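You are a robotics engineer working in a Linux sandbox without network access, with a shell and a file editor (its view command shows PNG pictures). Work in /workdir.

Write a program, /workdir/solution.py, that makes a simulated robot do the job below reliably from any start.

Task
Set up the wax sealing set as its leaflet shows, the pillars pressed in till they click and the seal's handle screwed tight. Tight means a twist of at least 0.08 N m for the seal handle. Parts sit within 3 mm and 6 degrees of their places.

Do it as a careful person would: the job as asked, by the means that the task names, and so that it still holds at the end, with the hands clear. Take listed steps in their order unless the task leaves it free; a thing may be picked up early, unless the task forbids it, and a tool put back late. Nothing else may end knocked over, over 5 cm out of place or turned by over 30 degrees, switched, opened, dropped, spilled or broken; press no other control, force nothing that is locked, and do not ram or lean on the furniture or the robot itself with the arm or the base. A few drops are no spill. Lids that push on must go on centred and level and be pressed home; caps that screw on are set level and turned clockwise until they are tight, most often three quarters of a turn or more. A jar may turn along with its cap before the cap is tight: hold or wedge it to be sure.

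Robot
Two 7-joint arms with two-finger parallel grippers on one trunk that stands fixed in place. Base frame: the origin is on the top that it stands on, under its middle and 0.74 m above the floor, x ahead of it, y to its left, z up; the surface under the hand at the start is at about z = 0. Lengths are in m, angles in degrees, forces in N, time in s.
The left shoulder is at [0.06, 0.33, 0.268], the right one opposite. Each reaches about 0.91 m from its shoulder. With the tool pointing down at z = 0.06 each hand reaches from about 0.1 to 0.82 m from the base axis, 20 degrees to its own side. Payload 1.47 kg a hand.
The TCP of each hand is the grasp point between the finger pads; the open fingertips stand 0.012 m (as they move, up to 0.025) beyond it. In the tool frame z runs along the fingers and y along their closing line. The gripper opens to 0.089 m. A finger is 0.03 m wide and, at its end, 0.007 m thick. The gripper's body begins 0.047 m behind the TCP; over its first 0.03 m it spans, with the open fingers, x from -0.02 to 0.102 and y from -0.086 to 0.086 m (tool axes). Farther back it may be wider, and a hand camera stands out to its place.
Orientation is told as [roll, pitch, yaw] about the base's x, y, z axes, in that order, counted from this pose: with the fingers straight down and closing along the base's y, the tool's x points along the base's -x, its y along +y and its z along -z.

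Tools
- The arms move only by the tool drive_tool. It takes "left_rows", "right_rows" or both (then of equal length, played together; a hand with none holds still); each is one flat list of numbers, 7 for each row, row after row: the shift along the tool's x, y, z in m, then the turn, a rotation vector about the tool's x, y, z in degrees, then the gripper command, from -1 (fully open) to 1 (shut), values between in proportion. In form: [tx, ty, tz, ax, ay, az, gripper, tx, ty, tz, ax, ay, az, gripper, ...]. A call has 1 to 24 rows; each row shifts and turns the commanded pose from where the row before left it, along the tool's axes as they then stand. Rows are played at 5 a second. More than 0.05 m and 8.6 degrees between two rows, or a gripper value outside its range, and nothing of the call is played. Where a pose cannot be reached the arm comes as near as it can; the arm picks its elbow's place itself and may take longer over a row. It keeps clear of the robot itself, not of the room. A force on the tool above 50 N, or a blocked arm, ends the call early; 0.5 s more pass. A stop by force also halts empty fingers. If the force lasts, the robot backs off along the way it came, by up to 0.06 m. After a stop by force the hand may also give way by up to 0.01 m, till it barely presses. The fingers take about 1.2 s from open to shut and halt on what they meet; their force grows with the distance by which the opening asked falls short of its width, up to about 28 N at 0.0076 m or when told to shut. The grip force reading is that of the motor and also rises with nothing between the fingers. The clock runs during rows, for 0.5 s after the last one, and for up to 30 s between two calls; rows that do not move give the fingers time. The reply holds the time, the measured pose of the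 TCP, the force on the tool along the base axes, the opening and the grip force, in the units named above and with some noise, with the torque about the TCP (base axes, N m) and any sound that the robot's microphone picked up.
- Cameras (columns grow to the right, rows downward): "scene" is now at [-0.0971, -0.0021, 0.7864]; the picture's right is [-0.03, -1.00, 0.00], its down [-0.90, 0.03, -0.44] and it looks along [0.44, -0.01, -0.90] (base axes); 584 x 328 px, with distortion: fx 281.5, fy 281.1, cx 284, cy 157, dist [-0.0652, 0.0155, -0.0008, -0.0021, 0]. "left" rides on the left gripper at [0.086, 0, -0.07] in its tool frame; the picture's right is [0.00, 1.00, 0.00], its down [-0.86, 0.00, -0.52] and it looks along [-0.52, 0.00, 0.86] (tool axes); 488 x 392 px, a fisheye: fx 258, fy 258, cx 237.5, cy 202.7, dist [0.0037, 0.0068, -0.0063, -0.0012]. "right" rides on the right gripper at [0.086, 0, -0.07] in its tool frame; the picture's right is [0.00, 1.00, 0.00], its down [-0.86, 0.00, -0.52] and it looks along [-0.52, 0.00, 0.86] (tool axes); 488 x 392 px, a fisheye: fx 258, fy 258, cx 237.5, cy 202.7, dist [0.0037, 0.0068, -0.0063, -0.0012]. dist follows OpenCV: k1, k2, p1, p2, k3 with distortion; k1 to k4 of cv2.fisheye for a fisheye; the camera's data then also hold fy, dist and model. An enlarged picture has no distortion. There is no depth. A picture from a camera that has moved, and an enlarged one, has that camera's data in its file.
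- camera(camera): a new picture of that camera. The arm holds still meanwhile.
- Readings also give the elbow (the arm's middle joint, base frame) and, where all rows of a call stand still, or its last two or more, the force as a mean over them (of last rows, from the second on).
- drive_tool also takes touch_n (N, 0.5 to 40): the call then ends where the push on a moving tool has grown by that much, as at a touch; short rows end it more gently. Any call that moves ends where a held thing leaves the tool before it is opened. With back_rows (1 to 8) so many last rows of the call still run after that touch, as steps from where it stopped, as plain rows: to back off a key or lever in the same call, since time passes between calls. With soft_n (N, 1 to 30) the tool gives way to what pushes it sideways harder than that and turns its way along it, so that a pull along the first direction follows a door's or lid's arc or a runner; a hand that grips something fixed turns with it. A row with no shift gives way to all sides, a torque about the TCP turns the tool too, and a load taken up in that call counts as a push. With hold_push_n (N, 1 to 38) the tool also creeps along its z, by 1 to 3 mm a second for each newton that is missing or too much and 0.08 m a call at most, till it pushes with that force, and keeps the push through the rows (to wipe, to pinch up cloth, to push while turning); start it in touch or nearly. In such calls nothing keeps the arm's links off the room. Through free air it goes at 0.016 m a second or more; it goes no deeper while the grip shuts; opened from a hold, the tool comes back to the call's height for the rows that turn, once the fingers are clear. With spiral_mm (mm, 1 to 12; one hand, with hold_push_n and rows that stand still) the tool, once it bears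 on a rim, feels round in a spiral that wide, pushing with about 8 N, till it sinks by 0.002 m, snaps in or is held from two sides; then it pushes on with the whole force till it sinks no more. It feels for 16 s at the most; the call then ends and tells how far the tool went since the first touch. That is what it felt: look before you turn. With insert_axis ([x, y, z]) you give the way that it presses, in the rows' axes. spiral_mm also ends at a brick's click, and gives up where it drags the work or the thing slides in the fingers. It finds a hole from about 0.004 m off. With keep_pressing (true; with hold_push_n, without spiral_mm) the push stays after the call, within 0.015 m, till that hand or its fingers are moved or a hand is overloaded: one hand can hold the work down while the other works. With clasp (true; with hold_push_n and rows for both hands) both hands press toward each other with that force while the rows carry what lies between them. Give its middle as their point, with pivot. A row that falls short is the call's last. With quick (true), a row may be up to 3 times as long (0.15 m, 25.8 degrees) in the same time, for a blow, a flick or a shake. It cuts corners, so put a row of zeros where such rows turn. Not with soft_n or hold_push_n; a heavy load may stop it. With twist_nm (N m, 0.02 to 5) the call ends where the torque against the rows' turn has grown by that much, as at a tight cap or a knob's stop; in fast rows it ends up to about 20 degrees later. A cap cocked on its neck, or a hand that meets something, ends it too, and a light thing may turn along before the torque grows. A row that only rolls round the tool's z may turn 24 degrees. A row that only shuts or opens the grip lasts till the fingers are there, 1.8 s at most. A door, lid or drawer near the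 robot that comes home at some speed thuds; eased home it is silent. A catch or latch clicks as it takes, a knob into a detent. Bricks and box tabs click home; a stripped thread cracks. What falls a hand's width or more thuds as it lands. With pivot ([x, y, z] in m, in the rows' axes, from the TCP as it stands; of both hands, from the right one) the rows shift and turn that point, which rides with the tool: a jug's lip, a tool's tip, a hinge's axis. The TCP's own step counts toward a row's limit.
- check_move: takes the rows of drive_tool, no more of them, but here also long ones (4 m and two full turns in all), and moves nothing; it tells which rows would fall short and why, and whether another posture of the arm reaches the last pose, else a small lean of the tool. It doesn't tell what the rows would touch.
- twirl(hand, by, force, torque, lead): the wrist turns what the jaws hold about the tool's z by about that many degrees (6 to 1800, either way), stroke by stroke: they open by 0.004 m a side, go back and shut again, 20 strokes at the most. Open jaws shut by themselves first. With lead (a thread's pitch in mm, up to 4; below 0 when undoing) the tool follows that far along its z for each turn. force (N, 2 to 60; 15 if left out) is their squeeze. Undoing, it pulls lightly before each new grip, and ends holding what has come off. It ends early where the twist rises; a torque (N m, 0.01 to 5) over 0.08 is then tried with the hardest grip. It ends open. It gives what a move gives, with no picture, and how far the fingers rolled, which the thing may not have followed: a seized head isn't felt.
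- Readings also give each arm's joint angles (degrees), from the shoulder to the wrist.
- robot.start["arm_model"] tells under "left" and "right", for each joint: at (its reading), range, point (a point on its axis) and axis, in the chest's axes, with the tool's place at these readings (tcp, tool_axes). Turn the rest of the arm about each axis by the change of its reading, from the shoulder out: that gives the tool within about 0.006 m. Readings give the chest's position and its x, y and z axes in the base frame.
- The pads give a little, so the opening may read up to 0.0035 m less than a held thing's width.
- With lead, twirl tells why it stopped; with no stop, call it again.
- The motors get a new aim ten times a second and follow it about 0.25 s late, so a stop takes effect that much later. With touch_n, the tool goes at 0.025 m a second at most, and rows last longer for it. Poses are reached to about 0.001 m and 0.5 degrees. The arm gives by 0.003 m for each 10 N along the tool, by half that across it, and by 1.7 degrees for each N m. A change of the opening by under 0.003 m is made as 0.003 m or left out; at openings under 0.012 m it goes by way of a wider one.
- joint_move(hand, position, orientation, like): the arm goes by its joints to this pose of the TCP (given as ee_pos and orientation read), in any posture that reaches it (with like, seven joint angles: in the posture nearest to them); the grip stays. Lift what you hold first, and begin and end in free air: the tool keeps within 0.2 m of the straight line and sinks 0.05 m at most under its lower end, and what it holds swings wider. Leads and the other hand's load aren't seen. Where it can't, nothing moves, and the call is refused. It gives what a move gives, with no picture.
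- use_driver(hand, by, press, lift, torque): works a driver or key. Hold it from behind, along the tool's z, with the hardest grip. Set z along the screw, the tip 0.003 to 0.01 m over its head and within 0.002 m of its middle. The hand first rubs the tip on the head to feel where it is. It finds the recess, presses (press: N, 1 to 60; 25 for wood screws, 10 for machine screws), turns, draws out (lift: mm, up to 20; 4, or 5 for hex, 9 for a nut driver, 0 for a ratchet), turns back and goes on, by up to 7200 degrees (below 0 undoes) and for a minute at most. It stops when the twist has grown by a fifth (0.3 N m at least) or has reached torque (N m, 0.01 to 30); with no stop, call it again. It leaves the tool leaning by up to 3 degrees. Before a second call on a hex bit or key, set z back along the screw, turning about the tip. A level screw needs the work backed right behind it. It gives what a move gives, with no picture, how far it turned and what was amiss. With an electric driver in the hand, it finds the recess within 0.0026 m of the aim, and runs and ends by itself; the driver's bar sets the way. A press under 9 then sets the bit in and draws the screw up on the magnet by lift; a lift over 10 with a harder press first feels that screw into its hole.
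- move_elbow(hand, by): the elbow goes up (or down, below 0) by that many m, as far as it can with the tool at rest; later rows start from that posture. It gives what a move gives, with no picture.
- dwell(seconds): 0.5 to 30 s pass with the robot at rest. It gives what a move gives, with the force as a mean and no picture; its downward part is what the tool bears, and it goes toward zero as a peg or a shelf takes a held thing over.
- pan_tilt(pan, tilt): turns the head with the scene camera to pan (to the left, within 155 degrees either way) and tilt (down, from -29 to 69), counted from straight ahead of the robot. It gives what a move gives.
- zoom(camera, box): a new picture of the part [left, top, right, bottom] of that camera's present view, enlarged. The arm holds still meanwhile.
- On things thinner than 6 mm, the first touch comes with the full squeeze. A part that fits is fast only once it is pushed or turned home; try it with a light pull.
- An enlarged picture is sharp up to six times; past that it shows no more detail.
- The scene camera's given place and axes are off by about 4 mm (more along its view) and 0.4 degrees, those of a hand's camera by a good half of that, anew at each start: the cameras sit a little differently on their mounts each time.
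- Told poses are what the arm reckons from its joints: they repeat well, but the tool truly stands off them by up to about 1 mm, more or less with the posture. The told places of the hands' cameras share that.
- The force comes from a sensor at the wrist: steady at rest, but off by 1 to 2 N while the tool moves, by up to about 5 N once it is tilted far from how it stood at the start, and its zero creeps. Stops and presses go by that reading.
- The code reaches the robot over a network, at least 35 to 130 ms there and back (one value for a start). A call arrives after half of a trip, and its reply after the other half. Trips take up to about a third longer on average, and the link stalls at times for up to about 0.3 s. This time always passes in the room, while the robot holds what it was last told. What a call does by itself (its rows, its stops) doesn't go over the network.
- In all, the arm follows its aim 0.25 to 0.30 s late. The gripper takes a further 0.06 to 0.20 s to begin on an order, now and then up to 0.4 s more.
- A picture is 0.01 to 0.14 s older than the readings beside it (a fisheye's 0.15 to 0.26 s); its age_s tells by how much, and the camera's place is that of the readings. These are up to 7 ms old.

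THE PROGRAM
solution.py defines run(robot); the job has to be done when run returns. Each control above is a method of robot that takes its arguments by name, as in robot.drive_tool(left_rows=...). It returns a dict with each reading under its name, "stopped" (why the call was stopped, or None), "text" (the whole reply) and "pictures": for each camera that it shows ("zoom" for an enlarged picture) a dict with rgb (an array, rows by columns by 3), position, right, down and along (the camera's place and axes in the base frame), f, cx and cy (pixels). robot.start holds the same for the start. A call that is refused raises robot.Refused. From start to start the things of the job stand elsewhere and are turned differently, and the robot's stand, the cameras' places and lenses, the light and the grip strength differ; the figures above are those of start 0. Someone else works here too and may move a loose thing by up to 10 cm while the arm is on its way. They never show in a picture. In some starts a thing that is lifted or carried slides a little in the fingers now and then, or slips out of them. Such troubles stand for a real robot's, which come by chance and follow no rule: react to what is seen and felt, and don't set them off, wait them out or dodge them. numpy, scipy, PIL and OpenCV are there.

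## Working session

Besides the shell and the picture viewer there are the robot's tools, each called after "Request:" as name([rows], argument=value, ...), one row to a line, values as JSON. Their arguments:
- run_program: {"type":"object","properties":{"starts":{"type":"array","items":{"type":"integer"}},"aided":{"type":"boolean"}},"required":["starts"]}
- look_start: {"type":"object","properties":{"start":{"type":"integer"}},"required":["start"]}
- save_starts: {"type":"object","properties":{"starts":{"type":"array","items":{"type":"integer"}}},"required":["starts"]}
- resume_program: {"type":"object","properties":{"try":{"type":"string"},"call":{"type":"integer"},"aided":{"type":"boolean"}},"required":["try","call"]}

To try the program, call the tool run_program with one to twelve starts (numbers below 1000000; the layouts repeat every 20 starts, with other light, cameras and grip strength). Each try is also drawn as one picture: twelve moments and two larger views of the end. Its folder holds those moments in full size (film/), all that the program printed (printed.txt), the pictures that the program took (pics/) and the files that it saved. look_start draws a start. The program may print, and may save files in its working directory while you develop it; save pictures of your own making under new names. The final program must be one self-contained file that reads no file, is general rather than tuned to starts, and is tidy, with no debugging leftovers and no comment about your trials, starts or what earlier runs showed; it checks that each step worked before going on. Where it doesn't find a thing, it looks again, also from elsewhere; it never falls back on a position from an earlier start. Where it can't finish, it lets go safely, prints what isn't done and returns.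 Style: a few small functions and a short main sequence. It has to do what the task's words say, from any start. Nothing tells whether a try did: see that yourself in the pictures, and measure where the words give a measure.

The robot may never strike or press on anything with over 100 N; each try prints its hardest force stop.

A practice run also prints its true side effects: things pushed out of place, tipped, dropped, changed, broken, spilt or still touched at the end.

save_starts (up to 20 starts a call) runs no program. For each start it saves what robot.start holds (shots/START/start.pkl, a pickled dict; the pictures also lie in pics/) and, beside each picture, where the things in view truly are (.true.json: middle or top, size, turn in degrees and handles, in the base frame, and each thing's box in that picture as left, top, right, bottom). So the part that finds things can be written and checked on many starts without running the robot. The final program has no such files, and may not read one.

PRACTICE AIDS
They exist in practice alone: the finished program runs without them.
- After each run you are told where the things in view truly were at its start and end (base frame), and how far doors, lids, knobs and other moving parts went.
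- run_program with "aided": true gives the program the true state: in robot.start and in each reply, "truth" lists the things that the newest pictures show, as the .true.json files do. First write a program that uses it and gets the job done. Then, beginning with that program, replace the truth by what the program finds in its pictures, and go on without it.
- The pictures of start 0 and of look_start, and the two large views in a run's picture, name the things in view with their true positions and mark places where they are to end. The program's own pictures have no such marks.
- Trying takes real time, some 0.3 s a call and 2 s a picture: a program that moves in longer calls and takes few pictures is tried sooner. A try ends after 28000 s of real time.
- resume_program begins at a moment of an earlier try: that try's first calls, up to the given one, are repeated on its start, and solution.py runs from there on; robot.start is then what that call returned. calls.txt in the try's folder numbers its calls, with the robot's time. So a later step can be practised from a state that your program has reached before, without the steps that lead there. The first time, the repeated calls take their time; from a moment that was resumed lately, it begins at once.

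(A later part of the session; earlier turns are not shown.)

```bash
cd /workdir; cat src/c_shapes.py src/d_vision.py
```

```text
# ---------------------------------------------------------------- shapes (given in mm, kept in m)

# Bounds on redness log(R/G), on log(R/G) + log(B/G), and on log brightness over the picture's median.
COLOURS = {"brass": ((-0.08, -2, -2), (0.6, -0.38, 2)), "red": ((0.36, 0.15, -2), (0.85, 0.75, -0.1)),
           "wax": ((0.4, 0.45, -2), (2, 2, 2)), "walnut": ((0.12, -0.07, -2), (0.4, 0.2, -0.1)),
           "slate": ((-0.12, -0.1, -1.4), (0.08, 0.12, -0.2)), "white": ((-0.04, -0.13, 0.04), (0.11, 0.1, 2)),
           "green": ((-0.14, -0.35, -0.7), (0.04, -0.04, 0.5)), "pale": ((-0.06, -0.13, -0.35), (0.08, 0.15, 2))}


def box(xs, ys, zs):
    return np.array(list(product(xs, ys, zs))) / 1000


def lathe(*profile, at=(0, 0), sides=32):
    """Points of a convex body turned about z from (radius, height) pairs."""
    turns = np.arange(sides) * 2 * np.pi / sides
    return np.array([(at[0] + r * np.cos(t), at[1] + r * np.sin(t), z) for r, z in profile for t in turns]) / 1000


def creases(points, spacing):
    """Samples along the edges of a convex body: place, step along the edge, and the normals on both sides."""
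    hull, samples = ConvexHull(points), []
    normals = hull.equations[:, :3]
    for i, (triangle, others) in enumerate(zip(hull.simplices, hull.neighbors)):
        for k, j in enumerate(others):
            if j > i and normals[i] @ normals[j] < 0.9999:
                a, b = points[np.delete(triangle, k)]
                n = max(1, round(np.linalg.norm(b - a) / spacing))
                samples += [(a + (b - a) * (s + 0.5) / n, (b - a) / n, normals[i], normals[j]) for s in range(n)]
    return np.array(samples)


class Shape:
    """A thing made of convex pieces, some of a known colour, with the mouths of holes on its top."""

    def __init__(self, pieces, mouths=(), spacing=0.001):
        self.pieces, self.corners = pieces, np.vstack([points for _, points in pieces])
        self.middle, self.half = (self.corners.min(0) + self.corners.max(0)) / 2, np.ptp(self.corners, axis=0) / 2
        self.radius = np.linalg.norm(self.corners - self.middle, axis=1).max()
        self.over = pose(2 * self.middle, spin(X, 180))
        planes = [np.unique(ConvexHull(points).equations.round(7), axis=0) for _, points in pieces]
        self.planes, self.starts = np.vstack(planes), np.cumsum([0] + [len(p) for p in planes[:-1]])
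        samples = [creases(points, spacing) for _, points in pieces]
        inside, around, inset = [], [], max(0.0015, 0.03 * self.radius)
        for (colour, points), edges in zip(pieces, samples):
            for p, _, left, right in RANDOM.choice(edges, 32 if colour else 0):
                centre, half, out = points.mean(0), np.ptp(points, axis=0) / 2, unit(left + right)
                inside.append((*centre + (p - centre) * np.maximum(0.6, 1 - inset / half), list(COLOURS).index(colour)))
                if self.distance((p + 4 * inset * out)[None])[0] > 1.5 * inset:
                    around.append((*p + 4 * inset * out, inside[-1][3], *out))
        self.inside, self.around = np.array(inside), np.array(around)
        for mouth in mouths:
            edge = creases(np.vstack([mouth, mouth.mean(0) - Z]), spacing)
            samples.append([(p, step, Z, 0 * Z) for p, step, _, _ in edge if abs(step[2]) < 1e-9])
        self.points, self.tangents, self.left, self.right = np.transpose(np.concatenate(samples), (1, 0, 2))
        self.sharp = (self.left * self.right).sum(1) < 0.5

    def distance(self, points):
        """At least how far each point lies outside the shape."""
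        heights = points @ self.planes[:, :3].T + self.planes[:, 3]
        return np.maximum.reduceat(heights, self.starts, axis=1).min(1)

    def hides(self, points, eye, margin):
        """Which of the points lie behind the shape, grown by the margin."""
        near = points @ self.planes[:, :3].T + self.planes[:, 3] - margin
        far = self.planes[:, :3] @ eye + self.planes[:, 3] - margin
        crossing = near / (near - far + 1e-12)
        enter = np.maximum.reduceat(np.where(near > 0, np.where(far > 0, 2, crossing), 0), self.starts, axis=1)
        leave = np.minimum.reduceat(np.where((near <= 0) & (far > 0), crossing, 1), self.starts, axis=1)
        return (enter < leave).any(1)

    def outline(self, eye):
        """Points and tangents of the edges that an eye sees."""
        sight = eye - self.points
        left, right = (self.left * sight).sum(1) > 0, (self.right * sight).sum(1) > 0
        seen = np.flatnonzero((left != right) | (left & self.sharp))
        seen = seen[~self.hides(self.points[seen], eye, -1e-4)]
        return self.points[seen], self.tangents[seen]


WELL, POCKET = np.array([-34, 0]), np.array([58, 0])
HOLES = [np.array([x, y]) for x in (-32, 32) for y in (-19, 19)]
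SHEET = np.vstack([box((-210, 210), (0, 2), (0,)), box((-210, 210), (143, 145), (265,))])

SLATE = Shape([("slate", box((-88, 88), (-45, 45), (0, 20)))],
              [lathe((19.7, 20), at=WELL), box(POCKET[0] + np.array([-12.5, 12.5]), (-12.5, 12.5), (20,))]
              + [lathe((3.6, 20), at=WELL + hole) for hole in HOLES], spacing=0.003)
TEA_LIGHT = Shape([(None, lathe((19, 0), (19, 15.7))), ("white", lathe((18, 14), (18, 15)))])
PILLAR = Shape([("brass", lathe((6, 7), (6, 55))), (None, lathe((2.6, 0), (3.4, 0.9), (3.4, 61.1), (2.6, 62)))])
PLATE = Shape([("walnut", box((-42, 42), (-28, 28), (0, 8)))],
              [lathe((15.2, 8))] + [lathe((4, 8), at=hole) for hole in HOLES], spacing=0.002)
SPOON = Shape([(None, lathe((8, 0), (13, 11))), ("brass", lathe((18.5, 11), (18.5, 12.5))),
               ("wax", lathe((13.5, 12), (13.5, 12.7))), ("brass", box((17, 50), (-2.8, 2.8), (11.2, 13))),
               ("walnut", lathe((3.7, 48), (6.1, 54.5), (6.1, 94), (3.7, 97.5), at=(-13, 0)) @ spin(Y, -90))])
DIE = Shape([("brass", box((-12, 12), (-12, 12), (0, 13.5))), (None, lathe((2.5, 13.5), (2.5, 22), (1.5, 23)))])
HANDLE = Shape([("brass", lathe((7.5, 0), (7.5, 12))), ("red", lathe((7.5, 12), (6, 22))),
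                ("red", lathe((6, 22), (12.2, 41), (12.5, 58.5), (6.3, 66)))])

BOARD = Shape([("green", box((-310, 310), (-120, 120), (0, 8)))], spacing=0.005)
HOLDERS = Shape([(None, box((-291, -114), (45, 75), (8, 24))), (None, box((135, 195), (35, 85), (8, 24))),
                 (None, box((-268, -200), (-61, -19), (8, 15.5))),
                 (None, lathe((2.5, 8), (2.5, 17), at=(240, -40), sides=8))], spacing=0.003)
LEAFLET = Shape([("pale", SHEET), (None, np.vstack([SHEET, box((-210, 210), (193,), (0,))]))], spacing=0.008)
TABLE = Shape([(None, box((-1500, 1500), (-1500, 1500), (-500, 0))), (None, box((-130, 20), (-45, 45), (0, 700)))], spacing=1)
TRUNK = Shape([("white", lathe(*profile, at=(60, y), sides=12)) for y in (-330, 330)
               for profile in (((62, 0), (62, 22)), ((45, 0), (70, 200), (70, 340)))], spacing=1)


def tip_reach(width):
    """How far the fingertips stand beyond the TCP at this opening."""
    return np.sqrt(0.055 ** 2 - (width / 2 - 0.009) ** 2) - 0.0299


@cache
def hand_shape(width_mm):
    """The hand in its tool frame, and a cloud of points all over it and its camera."""
    w, tip = width_mm / 2, 1000 * tip_reach(width_mm / 1000)
    blocks = [((-22, 22), (-50, 50), (-80, -46)), ((-56, 38), (-50, 56), (-190, -80)), ((-45, 45), (-45, 45), (-290, -190))]
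    for s in (-1, 1):
        blocks += [((-15.5, 15.5), (s * w, s * (w + 7)), (tip - 40, tip)), ((-8, 8), (s * w, s * (w + 43)), (-80, tip - 55)),
                   ((-8, 8), (s * (w + 7), s * (w + 14)), (tip - 40, tip - 8)),
                   ((-17, 17), (s * (w + 1), s * (w + 20)), (-46, tip - 38))]
    shape = Shape([("slate", box(*block)) for block in blocks], spacing=1)
    shape.cloud = np.vstack([box(*[np.linspace(a, b, int(abs(b - a) / (5 - min(block[2]) / 10)) + 2) for a, b in block])
                             for block in blocks + [((70, 102), (-16, 16), (-95, -58))]])
    return shape


# ---------------------------------------------------------------- seeing

FREE = (0.02, 0.02, 0.02, 60, 60, 60)
LEVEL = (0.02, 0.02, 0.0003, 0.05, 0.05, 30)
FIXED = (1e-6,) * 6
MOUNT = (0.003, 0.003, 0.003, 0.4, 0.4, 0.4)


def hidden(points, eye, screens):
    """Which of the points an eye can't see for the screens, a list of shapes with their poses."""
    covered, sight = np.zeros(len(points), bool), points.mean(0) - eye
    for shape, T in screens:
        way = apply(T, shape.middle) - eye
        miss = np.linalg.norm(way - sight * np.clip(way @ sight / (sight @ sight), 0, 1))
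        if miss < shape.radius + np.linalg.norm(np.ptp(points, axis=0)):
            covered |= shape.hides(apply(inverse(T), points), apply(inverse(T), eye), 0.0012)
    return covered


def camera_pose(picture):
    axes = np.column_stack([picture[name] for name in ("right", "down", "along")])
    return pose(picture["position"], Rotation.from_matrix(axes).as_matrix())


class View:
    """An enlarged picture, with the pose of its camera and the things that may stand in the way."""

    def __init__(self, picture, mount, tint, screens):
        self.told, self.screens = camera_pose(picture), screens
        self.camera = self.told @ mount
        self.f, self.centre = picture["f"], np.array([picture["cx"], picture["cy"]])
        self.rgb = cv2.GaussianBlur((picture["rgb"] / tint).astype(np.float32), (0, 0), 0.8)
        self.size = np.array(self.rgb.shape[1::-1])
        light = np.log(self.rgb + 4)
        red, green, blue = light.transpose(2, 0, 1)
        traits = np.dstack([red - green, red + blue - 2 * green, light.mean(2) - np.median(light.mean(2))])
        self.colours = np.array([np.clip(0.5 + np.minimum(traits - low, high - traits) / (0.05, 0.06, 0.15), 0, 1).min(2)
                                 for low, high in COLOURS.values()], np.float32)
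        self.colours[:, [0, -1]] = self.colours[:, :, [0, -1]] = 0
        for shape, T in screens:
            self.discount(shape, T)

    def discount(self, shape, T):
        """Blanks the colours that a known thing accounts for; a pale one may bear print of any colour."""
        for colour, points in shape.pieces:
            points = apply(T, points)
            points = points[(points - self.camera[:3, 3]) @ self.camera[:3, 2] > 0.02]
            for name, found in zip(COLOURS, self.colours):
                if len(points) and colour in (name, "pale"):
                    cv2.fillConvexPoly(found, cv2.convexHull(self.pixels(points).astype(np.int32)), 0)

    def pixels(self, points):
        local = (points - self.camera[:3, 3]) @ self.camera[:3, :3]
        return self.f * local[..., :2] / local[..., 2:] + self.centre

    def sample(self, pixels):
        return cv2.remap(self.rgb, pixels.astype(np.float32), None, cv2.INTER_LINEAR, borderValue=(np.nan,) * 3)

    def likeness(self, shape, turns, middles):
        """For many poses of the shape at once, how well its colours show within its outline and end there."""
        def lookup(probes):
            pixels = self.pixels(middles[:, None] + (probes[:, :3] - shape.middle) @ turns.transpose(0, 2, 1))
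            x, y = np.clip(pixels + 0.5, 0, self.size - 1).astype(int).transpose(2, 0, 1)
            return self.colours[probes[:, 3].astype(int), y, x]
        sight = np.einsum("nij,ni->nj", turns, middles - self.camera[:3, 3])
        edge_on = (1 - (sight @ shape.around[:, 4:].T) ** 2 / (sight ** 2).sum(1, keepdims=True)) ** 3
        return np.maximum(0, lookup(shape.inside).mean(1) - (lookup(shape.around) * edge_on).sum(1) / edge_on.sum(1))

    def guesses(self, shape, rests, count=4000):
        """Random poses like one of the rests, each of which puts one of the shape's colours on a pixel that has it."""
        probes, rests, rays = RANDOM.choice(shape.inside, count), RANDOM.choice(rests, count), np.ones((count, 3))
        turns = Rotation.from_rotvec(RANDOM.uniform(0, 2 * np.pi, (count, 1)) * Z).as_matrix() @ rests[:, :3, :3]
        heights = (rests[:, 2, :3] * probes[:, :3]).sum(1) + rests[:, 2, 3]
        for kind in np.unique(probes[:, 3]):
            pixels = np.vstack([np.argwhere(self.colours[int(kind)] > 0.5)[:, ::-1], self.centre])
            rays[probes[:, 3] == kind, :2] = (RANDOM.choice(pixels, (probes[:, 3] == kind).sum()) - self.centre) / self.f
        eye, rays = self.camera[:3, 3], rays @ self.camera[:3, :3].T
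        hits = eye + rays * ((heights - eye[2]) / rays[:, 2])[:, None]
        return turns, hits - np.einsum("nij,nj->ni", turns, probes[:, :3] - shape.middle)

    def edges(self, shape, T, reach):
        """For the shape's visible edge points: the way across the edge, how far that way (m)
        the picture has an edge within the reach, how clear that is, and the point's share of the outline."""
        eye = self.camera[:3, 3]
        points, tangents = shape.outline(apply(inverse(T), eye))
        points, tangents = apply(T, points), tangents @ T[:3, :3].T
        pixels, across = self.pixels(points), np.cross(points - eye, tangents)
        length = np.linalg.norm(across, axis=1)
        seen = ((pixels > 4) & (pixels < self.size - 5)).all(1) & (length > 0) & ~hidden(points, eye, self.screens)
        if not seen.any():
            return np.zeros((0, 3)), np.zeros((0, 3)), *np.zeros((3, 0))
        points, pixels, across = points[seen], pixels[seen], across[seen] / length[seen, None]
        normal = across @ self.camera[:3, :2]
        gain = self.f / np.abs((points - eye) @ self.camera[:3, 2]) / np.linalg.norm(normal, axis=1)
        normal /= np.linalg.norm(normal, axis=1, keepdims=True)
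        stride = max(1.0, reach * gain.mean() / 14)
        n = int(reach * gain.mean() / stride) + 3
        steps = np.arange(-n, n + 1) * stride
        scan, side = pixels[:, None] + steps[:, None] * normal[:, None], 1.5 * stride * normal[:, None, ::-1] * [1, -1]
        profile = sum(self.sample(scan + k * side) for k in (-1, 0, 1)) / 3
        slope = np.nan_to_num(np.linalg.norm(profile[:, 2:] - profile[:, :-2], axis=2))
        before, here, after = slope[:, :-2], slope[:, 1:-1], slope[:, 2:]
        contrast = here / (np.nan_to_num(profile[:, 2:-2].mean(2)) + 40)
        peak = (here >= before) & (here > after)
        clear = peak * contrast ** 2 / (contrast ** 2 + 0.1 ** 2)
        between = peak * (after - before) / (2 * np.abs(2 * here - before - after) + 1e-6)
        offset = (steps[2:-2] + stride * between) / gain[:, None]
        best = np.arange(len(points)), np.argmax(clear * np.exp(-(offset / reach) ** 2), axis=1)
        return points, across, offset[best], clear[best], length[seen] / max(length[seen].sum(), 0.4 * length.sum())


def fit(shape, views, T, doubt=FREE, reach=0.004, axes=np.eye(3), mount_doubt=()):
    """Moves a shape until its edges lie on those of the views. doubt (m, degrees, about the axes) ties it to where
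    it began; with mount_doubt the views' camera mount is fitted too. Gives the pose and the part of its edges seen."""
    sigma = (np.reshape(doubt + mount_doubt, (-1, 6)) * ([1] * 3 + [np.pi / 180] * 3)).ravel()
    moved = np.zeros(len(sigma))
    fine = max(0.0005, *(np.linalg.norm(T[:3, 3] - view.camera[:3, 3]) / view.f for view in views))
    for span in np.maximum(fine, np.geomspace(reach, 0.8 * fine, 8)):
        middle, rows, gaps, weights = apply(T, shape.middle), [], [], []
        for view in views:
            points, across, offset, clear, share = view.edges(shape, T, span)
            eye, R = view.camera[:3, 3], view.camera[:3, :3]
            rows.append(np.hstack([across @ axes, np.cross(points - middle, across) @ axes,
                                   -across @ R, -np.cross(points - eye, across) @ R])[:, :len(sigma)])
            gaps.append(offset)
            weights.append(40 * clear * share)
        J, gaps, weights, step = np.vstack(rows), np.concatenate(gaps), np.concatenate(weights), moved * 0
        for scale in span * np.array([1, 0.6, 0.4, 0.3]):
            JW = J.T * weights / (1 + ((gaps - J @ step) / scale) ** 2) ** 2 / scale ** 2
            step = np.linalg.solve(JW @ J + np.diag(sigma ** -2), JW @ gaps - moved / sigma ** 2)
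        moved += step
        R = cv2.Rodrigues(axes @ step[3:6])[0]
        T = pose(middle + axes @ step[:3] - R @ middle, R) @ T
        for view in views if mount_doubt else ():
            view.camera = view.camera @ pose(step[6:9], cv2.Rodrigues(step[9:])[0])
    found = [view.edges(shape, T, 2 * fine)[2:] for view in views]
    return T, np.mean([share @ (clear * np.exp(-(offset / fine) ** 2)) for offset, clear, share in found])


def best_fit(shape, views, starts, wobble=0, tries=0, penalty=lambda T: 0, **options):
    """The best of the fits begun at the starts, and at poses strewn around them by wobble (m, degrees)."""
    results = [fit(shape, views, T, **options) for T in starts]
    for i in range(tries):
        T, noise = starts[i % len(starts)], wobble * RANDOM.normal(size=6)
        middle, R = apply(T, shape.middle), cv2.Rodrigues(np.radians(noise[3:]))[0]
        results.append(fit(shape, views, pose(middle + noise[:3] - R @ middle, R) @ T, **options))
    return max(((T, score - penalty(T)) for T, score in results), key=lambda result: result[1])


def search(shape, views, rests, allowed, wobble):
    """The allowed pose at which the shape's colours fit the views best, and how well they do in the best view."""
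    turns, middles = (np.concatenate(item) for item in zip(*[view.guesses(shape, rests) for view in views]))
    for scale in (1.5, 1, 1, 0.7, 0.5, 0.3, 0):
        merit = np.array([view.likeness(shape, turns, middles) for view in views]) * allowed(turns, middles)
        best = np.argsort(-(merit ** 3).sum(0))[:int(1 + 80 * scale)]
        parents = np.tile(best, 16)
        noise = scale * wobble * RANDOM.normal(size=(len(parents), 6)) * (np.arange(len(parents)) >= len(best))[:, None]
        turns = Rotation.from_rotvec(noise[:, 3:], degrees=True).as_matrix() @ turns[parents]
        middles = middles[parents] + noise[:, :3]
    return pose(middles[0] - turns[0] @ shape.middle, turns[0]), merit[:, best[0]].max()
```

```bash
cd /workdir; cat src/e_rig.py src/f_parts.py
```

```text
# ---------------------------------------------------------------- the robot in its room

LENS = pose((0.086, 0, -0.07), np.column_stack([Y, unit(np.array([-0.854, 0, -0.52])), unit(np.array([-0.52, 0, 0.854]))]))


def around(point, radius):
    return point + np.vstack([lathe((1000 * radius, 0), sides=8), np.outer([-0.5, 0.5], radius * Z)])


class Rig:
    """The robot, and what it knows of the things around it."""

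    def __init__(self, robot):
        self.robot, self.last = robot, robot.start
        self.arms = [Arm(self, "left"), Arm(self, "right")]
        self.head = camera_pose(robot.start["pictures"]["scene"])
        self.mounts = {name: np.eye(4) for name in ("scene", "left", "right")}
        self.tints = {name: np.ones(3) for name in self.mounts}
        self.things = {"table": (TABLE, pose()), "trunk": (TRUNK, pose())}
        self.placed = []          # the parts that are done
        self.fast = False         # whether the part in work has clicked in or is screwed tight
        self.doubted = False      # whether the slate seems to have moved
        self.aim = None           # the arm that moved last, and where to
        self.shunned = []         # such aims as ended in trouble
        self.missed = []          # the widths of grips that took no hold

    def call(self, name, **options):
        try:
            reply = getattr(self.robot, name)(**options)
        except self.robot.Refused as refusal:
            raise Trouble(f"{name} was refused: {refusal}") from refusal
        if "left_ee_pos" in reply:
            self.last = reply
        self.fast |= bool(re.search(r"^heard: .*(snap|click)", reply["text"], re.M))
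        return reply

    def place_of(self, name):
        return self.things[name][1]

    def other(self, arm):
        return self.arms[arm is self.arms[0]]

    def clearance(self, points, skip=(), least=0.06):
        """How far the points keep from all known things, if that is less than the given distance."""
        for name, (shape, T) in self.things.items():
            if name not in skip and least > -0.003:
                near = points[points[:, 2] < (shape.corners @ T[2, :3]).max() + T[2, 3] + max(least, 0)]
                near = (near - T[:3, 3]) @ T[:3, :3]
                near = near[(np.abs(near - shape.middle) < shape.half + max(least, 0)).all(1)]
                least = min(least, shape.distance(near).min()) if len(near) else least
        return least

    def room(self, hand, T, skip):
        """How far a hand at this pose keeps from all known things, thin ones included, up to 2 mm."""
        least = self.clearance(apply(T, hand.cloud), skip, 0.002)
        for name, (shape, at) in self.things.items():
            if name not in skip and least > -0.003 and shape.radius < 0.06:
                least = min(least, hand.distance(apply(inverse(T) @ at, shape.corners[::4])).min())
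        return least

    def reaches(self, arm, T):
        """Whether the arm gets to this pose with ease, its hand and wrist well off both shoulders."""
        hand = apply(T, np.vstack([-0.22 * Z, hand_shape(50).cloud[::7]]))
        own, other = (np.hypot(*(hand - each.points[0]).T[:2]) for each in (arm, self.other(arm)))
        if hand[0, 0] < 0.17 or own[0] < 0.21 or other[0] < 0.2 or own.min() < 0.085 or other.min() < 0.12:
            return False
        if any(arm is who and np.abs((T - bad)[:2] * (1, 1, 1, 5)).max() < 0.3 for who, bad in self.shunned):
            return False
        q = arm.posture(T)
        return q is not None and arm.slack(q) > 5 and abs(q[6]) < 155

    def travel(self, arm, goal):
        """Up, across and down to the goal, no higher than the things on the way ask for."""
        cloud, start, self.aim = arm.shape.cloud, arm.tool, (arm, goal)
        if arm.load:
            cloud = np.vstack([cloud, apply(arm.load[1], arm.load[0].shape.points[::5])])

        def clear(T, margin=0.008):
            return apply(T, cloud)[:, 2].min() > margin + 0.03 and self.clearance(apply(T, cloud), (), 0.015) > margin

        for height in np.arange(min(start[2, 3], goal[2, 3]), 0.5, 0.015):
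            up, over = (shifted(T, max(0, height - T[2, 3]) * Z) for T in (start, goal))
            if arm.posture(over) is not None and all(clear(T, 0.013) for T in [up] + arm.route(up, over)):
                break
        else:
            raise Trouble(f"no free way for the {arm.side} hand to {goal[:3, 3].round(3)}")
        arm.slide(up, within=0.003)
        arm.sweep(over, clear)
        arm.slide(goal, step=0.015)

    def park(self, arm):
        home = upright((0.42, 0.38 * arm.sign, 0.40), 180)
        if np.linalg.norm(arm.tool[:3, 3] - home[:3, 3]) > 0.02:
            self.travel(arm, home)
        if not arm.load:
            arm.jaws(OPEN)

    def screens(self, subject):
        """What may hide a thing from a camera."""
        things = {name: thing for name, thing in self.things.items() if name not in ("table", "board")}
        things.update({arm.load[0].name: (arm.load[0].shape, arm.tool @ arm.load[1]) for arm in self.arms if arm.load})
        return [thing for name, thing in things.items() if name != subject]

    def hands(self):
        return [(arm.shape, arm.tool) for arm in self.arms]

    def picture(self, camera, points, subject=None):
        """An enlarged picture that holds the points."""
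        lens = self.robot.start["pictures"][camera]
        local = apply(inverse(self.head if camera == "scene" else self.arms[camera == "right"].tool @ LENS), points)
        off = np.linalg.norm(local[:, :2], axis=1, keepdims=True) + 1e-9
        spread = off / local[:, 2:] if camera == "scene" else np.arctan2(off, local[:, 2:])
        size = np.array(lens["rgb"].shape[1::-1])
        pixels = np.clip(lens["f"] * local[:, :2] / off * spread + [lens["cx"], lens["cy"]], 0, size)
        middle, half = (pixels.max(0) + pixels.min(0)) / 2, np.maximum(np.ptp(pixels, axis=0) / 2, 36)
        corners = np.clip(np.r_[middle - half, middle + half], 0, np.tile(size, 2))
        picture = self.call("zoom", camera=camera, box=[int(v) for v in corners])["pictures"]["zoom"]
        return View(picture, self.mounts[camera], self.tints[camera], self.screens(subject) + self.hands())

    def anchor(self, view, name):
        """Sets a view's camera right by how it sees a known thing; tells how well it does."""
        (shape, T), screens, view.screens = self.things[name], view.screens, self.screens(name) + self.hands()
        score, view.screens = fit(shape, [view], T, FIXED, 0.006, mount_doubt=MOUNT)[1], screens
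        return score

    def viewpoint(self, arms, target, radius, subject, earlier, twist):
        """A handy place from which a hand's camera sees the target, from a side unlike the earlier ones
        and with the hand turned from them by at least the twist."""
        options, steps, hand, screens = [], (0, -0.06, 0.06, -0.12, 0.12), hand_shape(89), self.screens(subject)
        for (rank, arm), yaw in product(enumerate(arms), range(0, 360, 30)):
            R = upright(target, yaw)[:3, :3]
            effort = 0.6 * rank + 0.1 * np.linalg.norm(rotvec(arm.tool[:3, :3].T @ R))
            options += [(effort + 4 * np.hypot(x, y) + 6 * z, pose(target + (x, y, 0.09 + 0.6 * radius + z), R), arm)
                        for x, y, z in product(steps + (0.18,), steps, (0, 0.05, 0.1))]
        options.sort(key=lambda option: option[0])
        for (unseen, apart), (_, T, arm) in product(((0, 30), (0.3, 30), (1, 30), (1, 12)), options):
            eye, along = (T @ LENS)[:3, 3], (T @ LENS)[:3, 2]
            if (angle(target - eye, along) < 28 and angle(target - eye, -Z) < 42
                    and all(angle(target - eye, target - view.told[:3, 3]) > apart and angle(T[:3, 1], view.told[:3, 0]) >= twist
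                            for view in earlier)
                    and not hidden(around(target, 0.7 * radius), eye, [(hand, T)]).any()
                    and hidden(around(target + 0.005 * Z, 0.1 * radius), eye, screens).mean() <= unseen
                    and self.clearance(apply(T, hand.cloud)) > 0.02 and self.reaches(arm, T)):
                return arm, T
        raise Trouble(f"no place to look at {target.round(3)} from")

    def look(self, arms, target, radius, subject, count, earlier=(), twist=0):
        """So many more views of a spot, from several sides, by the first of the arms that can."""
        views = list(earlier)
        for _ in range(count):
            arm, T = self.viewpoint(arms, target, radius, subject, views[-2:], twist)
            self.park(self.other(arm))
            self.travel(arm, T)
            arm.jaws(OPEN)
            views.append(self.picture(arm.side, around(target, radius), subject))
            arms = sorted(arms, key=lambda each: each is not arm)
        return views

    def by_ease(self, point):
        """The arms, first the one to which the point is handier; one that is out already goes before."""
        return sorted(self.arms, key=lambda arm: arm.strain(point) + 0.05 * (arm.tool[2, 3] > 0.38))

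    def survey(self):
        """Views of the whole top: two from the head, and one from each parked hand of what its shoulder hides."""
        for arm in self.arms:
            self.park(arm)
        return ([self.picture("scene", box((70, 480), ys, (10,))) for ys in ((-480, 20), (-60, 460))]
                + [self.picture(arm.side, box((100, 480), (140 * arm.sign, 580 * arm.sign), (10,))) for arm in self.arms])


# ---------------------------------------------------------------- the parts

@dataclass(eq=False)
class Part:
    """A part of the set; lengths in m, angles in degrees."""
    name: str
    shape: Shape
    rests: list                   # how it may lie about
    step: int                     # the least turn about its z that leaves it the same; 15 for round ones
    seat: np.ndarray = None       # its place on the slate
    entry: float = 0.0            # how far above the seat it begins to go in
    pinches: list = None          # points to grip, with its width there and the rolls about x that keep it; the best first
    lean: int = 15                # how far the tool may lean when it is put in
    tilts: tuple = (0,)           # at which it may be set down on the way


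def seat(at, z, yaw=0):
    return pose(np.r_[at, z] / 1000, spin(Z, yaw))


def lying(z, tilt):
    return pose(z * Z / 1000, spin(Y, tilt))


def pinch(z, width, x=0, rolls=(0,)):
    return np.array([x, 0, z]) / 1000, width / 1000, rolls


FOOT = Part("slate foot", SLATE, [lying(8, 0)], 360)
CANDLE = Part("tea light", TEA_LIGHT, [lying(8, 0)], 15, seat(WELL, 15), 0.005, [pinch(z, 38) for z in (12, 8, 4)], tilts=(0, 90))
PILLARS = [Part(f"pillar {i + 1}", PILLAR, [lying(15, 0), lying(14, 90)], 15, seat(WELL + hole, 14), 0.006,
                [pinch(z, 12) for z in (44, 31, 18, 51, 11)] + [pinch(31, 62, rolls=(90,))], lean=45, tilts=(90,))
           for i, hole in enumerate(HOLES)]
STOVE = Part("stove plate", PLATE, [lying(16, 0), lying(8, 0)], 180, seat(WELL, 68.2), 0.007, [pinch(4, 56)], lean=38)
LADLE = Part("spoon", SPOON, [lying(8, 4), lying(13, 0)], 360, seat(WELL, 65.8, 180), 0.011,
             [pinch(13, 12, x, range(0, 360, 10)) for x in (72, 58, 88)] + [pinch(11.7, 37)], lean=45, tilts=(4, -60))
SEAL = Part("die", DIE, [lying(8, 0), lying(20, 90)], 90, seat(POCKET, 16), 0.004, [pinch(9.5, 24)], tilts=(0, 40))
KNOB = Part("handle", HANDLE, [lying(8, 0), lying(15.5, 83)], 15, seat(POCKET, 34), 0.005,
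            [pinch(50, 24.5)], lean=2, tilts=(0, 83))
PARTS = [CANDLE, *PILLARS, STOVE, LADLE, SEAL, KNOB]
THREAD, PITCH = 0.004, 0.001      # the handle is screwed down this far below its seat


def tidied(part, T):
    """The same pose, turned about the part's own axis so that its y is as level as its symmetry allows."""
    if angle(T[:3, 2], Z) < 0.5:
        return T
    turns = range(0, 360, 1 if part.step == 15 else part.step)
    return min((T @ turn(Z, a) for a in turns), key=lambda same: same[2, 0])


def off_seat(rig, part):
    """The part's pose, told from its seat."""
    return inverse(rig.place_of(FOOT.name) @ part.seat) @ rig.place_of(part.name)


def seated(rig, part):
    error = off_seat(rig, part)
    twist = (np.degrees(np.arctan2(error[1, 0], error[0, 0])) + part.step / 2) % part.step - part.step / 2
    return (np.hypot(*error[:2, 3]) < 0.0025 and -0.003 - THREAD * (part is KNOB) < error[2, 3] < 0.0022
            and angle(error[:3, 2], Z) < 4.5 and (part.step == 15 or abs(twist) < 5))


def depth(rig, shape, T, slate=False):
    """How far a shape reaches down into the top, the board or, if asked, the floor of the slate's holes."""
    depths = []
    for name, level in [("table", 0), ("board", 0.008)] + [(FOOT.name, 0.014)] * slate:
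        corners = apply(inverse(rig.place_of(name)) @ T, shape.corners)
        depths += list(level - corners[(np.abs(corners) < rig.things[name][0].half - 0.005)[:, :2].all(1), 2])
    return max(depths)


def remember(rig, part, T):
    """Notes a part's pose, settled on what it lies on. The leaflet must stand behind it,
    and the slate takes along what stands on it."""
    sunk, leaflet = depth(rig, part.shape, T), rig.place_of("leaflet")
    T = tidied(part, shifted(T, sunk * (abs(sunk) < 0.0025) * Z))
    gap = LEAFLET.distance(apply(inverse(leaflet) @ T, part.shape.corners)).min()
    rig.things.update({part.name: (part.shape, T), "leaflet": (LEAFLET, leaflet @ pose(max(0, -gap) * Y))})
    for rider in rig.placed if part is FOOT else ():
        rig.things[rider.name] = rider.shape, T @ rider.seat


def ways_to_lie(part):
    """The part's rests on the board, mostly, and on the bare top and on the slate."""
    return [shifted(rest, z * Z) for rest in part.rests for z in (0, 0, -0.008, 0.02 * (part is not FOOT))]


# ---------------------------------------------------------------- finding things

def find_furniture(rig, view):
    """The board by its colour, and the leaflet by its outline along the board's far side; roughly, from the head."""
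    def facing(turns, middles):
        return (turns[:, 0, 1] > 0.96) & (middles[:, 0] < 0.8)
    wobble = np.array([0.012, 0.012, 0, 0, 0, 2])
    starts = [search(BOARD, [view], [pose()], facing, wobble)[0] for _ in range(4)]
    board, score = best_fit(BOARD, [view], starts, 2 * wobble, 40, doubt=LEVEL, reach=0.02)
    note('board', round(score, 2))
    if score < 0.25:
        raise Trouble("the board is not in sight")
    starts = [board @ pose(at) for at in box(range(-250, 251, 25), range(110, 270, 25), (0,))]
    leaflet = best_fit(LEAFLET, [view], starts, doubt=LEVEL, reach=0.02)[0]
    rig.things.update(board=(BOARD, board), holders=(HOLDERS, board), leaflet=(LEAFLET, leaflet))


def balance(rig, camera, view):
    """Takes a camera's colour cast out, by the board's green."""
    spots = apply(rig.place_of("board"), box(range(-300, 301, 10), range(-110, 111, 10), (8,)))
    light = np.log(view.sample(view.pixels(spots)[None])[0] + 4)
    light = light[np.isfinite(light).all(1)]
    if len(light) > 50:
        rig.tints[camera] = rig.tints[camera] * np.exp(np.median(light - light[:, 1:2], 0) - (-0.04, 0, -0.12))


def spot(rig, part, views, least=0.6):
    """Notes where the views show the part, roughly; tells whether they do."""
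    def allowed(turns, middles):
        x, y, z = apply(inverse(rig.place_of("board")), middles).T
        return (abs(x) < 0.5) & (abs(y) < 0.3) & (middles[:, 0] > 0.03) & (z > 0) & (z < 0.11)
    reach = 0.001 + 0.04 * part.shape.radius
    T, merit = search(part.shape, views, ways_to_lie(part), allowed, np.array([reach, reach, 0.002, 1, 1, 10]))
    if merit >= least:
        rig.things[part.name] = part.shape, T
        for view in views:
            view.discount(part.shape, T)
    return merit >= least


def views_from_elsewhere(rig):
    """Close views of the board and the top around it, a stretch at a time."""
    for x in (0, -0.17, 0.17, -0.33, 0.33):
        target = apply(rig.place_of("board"), (x, 0, 0.01))
        yield rig.look(rig.by_ease(target), target, 0.2, None, 2)


def sought(rig, part):
    """Each time round, notes another place where the part may be."""
    if part.name in rig.things:
        yield
    for views in chain(map(Rig.survey, [rig] * 2), views_from_elsewhere(rig)):
        if spot(rig, part, views, 0.45):
            yield


def close_fit(rig, part, views, T):
    """The part's exact pose near T, and the part of its edges that the views bear out."""
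    shape = part.shape

    def near(turns, middles):
        return np.linalg.norm(middles - apply(T, shape.middle), axis=1) < 0.02 + shape.radius / 2

    def sunk(T):
        return 100 * max(0, depth(rig, shape, T, slate=part is not FOOT) - 0.004)

    tumbled = [pose((height - (shape.corners @ R[2]).min()) * Z, R) for height in (0, 0.008, 0.028)
               for R in Rotation.random(100, RANDOM).as_matrix()]
    found = [search(shape, views, rests, near, np.array([0.002, 0.002, 0.003, 8, 8, 10]))
             for rests in ([pose(T[2, 3] * Z, T[:3, :3])], ways_to_lie(part), ways_to_lie(part), tumbled, tumbled)]
    starts = [T] + [start for start, _ in found]
    if part is FOOT:
        starts += [start @ turn(Z, 180) for start in starts]
    if part in (FOOT, STOVE):
        starts = [start if start[2, 2] > 0 else start @ shape.over for start in starts]
    wobble = np.array([0.001] * 3 + [0.2 / shape.radius] * 3)
    T = best_fit(shape, views, starts, wobble, 24, sunk)[0]
    T, score = best_fit(shape, views, [T], wobble / 2, 8, sunk)
    up = np.sign(T[2, 2]) * T[:3, 2]
    if angle(up, Z) < 8:
        middle, R = apply(T, shape.middle), swing(up, Z) @ T[:3, :3]
        level = fit(shape, views, pose(middle - R @ shape.middle, R), FREE[:3] + LEVEL[3:], 0.0015)
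        note('level', round(angle(up, Z), 1), round(score, 2), round(level[1], 2))
        T, score = level if angle(up, Z) < 2.5 or level[1] > score - 0.06 else (T, score)
    return T, score * (max(merit for _, merit in found) > 0.3)


def wick(view, T):
    """Above 0 where the view shows a wick on top of a tea light at T, below 0 where it shows a bare face."""
    if angle(view.camera[:3, 3] - T[:3, 3], T[:3, 2]) > 70:
        return 0
    face = apply(T, box(np.linspace(-12, 12, 49), np.linspace(-12, 12, 49), (17,))).reshape(49, 49, 3)
    light = np.log(np.nan_to_num(view.sample(view.pixels(face))).mean(2) + 4)
    return np.abs(cv2.GaussianBlur(light, (0, 0), 0.6) - cv2.GaussianBlur(light, (0, 0), 3))[12:-12, 12:-12].max() - 0.06


def right_way_up(part, views, T, foot):
    """The outline doesn't tell a tea light's ends apart, but the wick does. A pillar's ends look alike:
    its foot is taken to be the end nearer to where that last was."""
    if part is CANDLE:
        return max(T, T @ part.shape.over, key=lambda way: sum(wick(view, way) for view in views))
    if part in PILLARS:
        return min(T, T @ part.shape.over, key=lambda way: np.linalg.norm(way[:3, 3] - foot))
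    return T


def locate(rig, part, anchored=False):
    """Measures the part's pose from close by, or against the slate; looks from more sides in doubt,
    and searches where the part is gone."""
    foot = rig.things.get(part.name, (None, pose(-Z)))[1][:3, 3]
    for _ in sought(rig, part):
        (shape, T), views = rig.things[part.name], []
        for least in (0.55, 0.42):
            middle = apply(T, shape.middle)
            views = rig.look(rig.by_ease(middle), middle, 0.1 if anchored else shape.radius + 0.02, part.name, 2, views)
            for view in views[-2:] * anchored:
                rig.anchor(view, FOOT.name)
            T, score = close_fit(rig, part, views, T)
            note('fit', part.name, mm(T), round(angle(T[:3, 2], Z), 1), round(score, 2))
            if score > least and np.linalg.norm(apply(T, shape.middle) - middle) < 0.018:
                return remember(rig, part, right_way_up(part, views, T, foot))
            if score < 0.2:
                break
        del rig.things[part.name]
    raise Trouble(f"the {part.name} is nowhere to be seen")


def calibrate(rig, arm):
    """Finds how a hand's camera really sits, from three views of the slate."""
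    for _ in sought(rig, FOOT):
        views = rig.look([arm], apply(rig.place_of(FOOT.name), 0.02 * Z), 0.115, FOOT.name, 3, twist=80)
        balance(rig, arm.side, views[0])
        del rig.things[FOOT.name]
        if not spot(rig, FOOT, views):
            continue
        T, results = rig.place_of(FOOT.name), []
        for yaw in np.arctan2(T[1, 0], T[0, 0]) * 180 / np.pi + np.array([0, 180, 2, 182, -2, 178]):
            for view in views:
                view.camera = view.told
            start = pose((*T[:2, 3], 0.008), spin(Z, yaw))
            results.append((*fit(SLATE, views, start, LEVEL, 0.008, mount_doubt=MOUNT), inverse(views[0].told) @ views[0].camera))
        T, score, mount = max(results, key=lambda result: result[1])
        note('calib', arm.side, mm(T), round(np.degrees(np.arctan2(T[1, 0], T[0, 0])), 2), round(score, 2), mm(mount), deg(mount))
        if score > 0.45:
            rig.things[FOOT.name], rig.mounts[arm.side] = (SLATE, T), mount
            return
        del rig.things[FOOT.name]
    raise Trouble("the slate foot is nowhere to be seen")


def get_bearings(rig):
    """Finds the board, the leaflet and the slate, calibrates the cameras, and notes where the parts lie."""
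    for arm in rig.arms:
        rig.park(arm)
    rig.call("pan_tilt", pan=0, tilt=65)
    rig.head = camera_pose(rig.call("camera", camera="scene")["pictures"]["scene"])
    wide = rig.picture("scene", box((100, 680), (-500, 450), (0, 150)))
    find_furniture(rig, wide)
    balance(rig, "scene", wide)
    for arm in rig.arms:
        calibrate(rig, arm)
    views = rig.survey()
    board = fit(BOARD, views[2:], rig.place_of("board"), LEVEL, 0.014)[0]
    rig.things.update(board=(BOARD, board), holders=(HOLDERS, board))
    fit(BOARD, views[:2], board, FIXED, 0.014, mount_doubt=MOUNT)
    rig.mounts["scene"] = inverse(views[0].told) @ views[0].camera
    wide.camera = wide.told @ rig.mounts["scene"]
    rig.things["leaflet"] = LEAFLET, fit(LEAFLET, [wide] + views[2:], rig.place_of("leaflet"), LEVEL, 0.02)[0]
    for part in (STOVE, CANDLE, LADLE, KNOB, SEAL, *PILLARS):
        spot(rig, part, views)
    note('bearings', {k: (*mm(v[1]).round().astype(int).tolist(), round(np.degrees(np.arctan2(v[1][1, 0], v[1][0, 0])))) for k, v in rig.things.items()})
    return True
```

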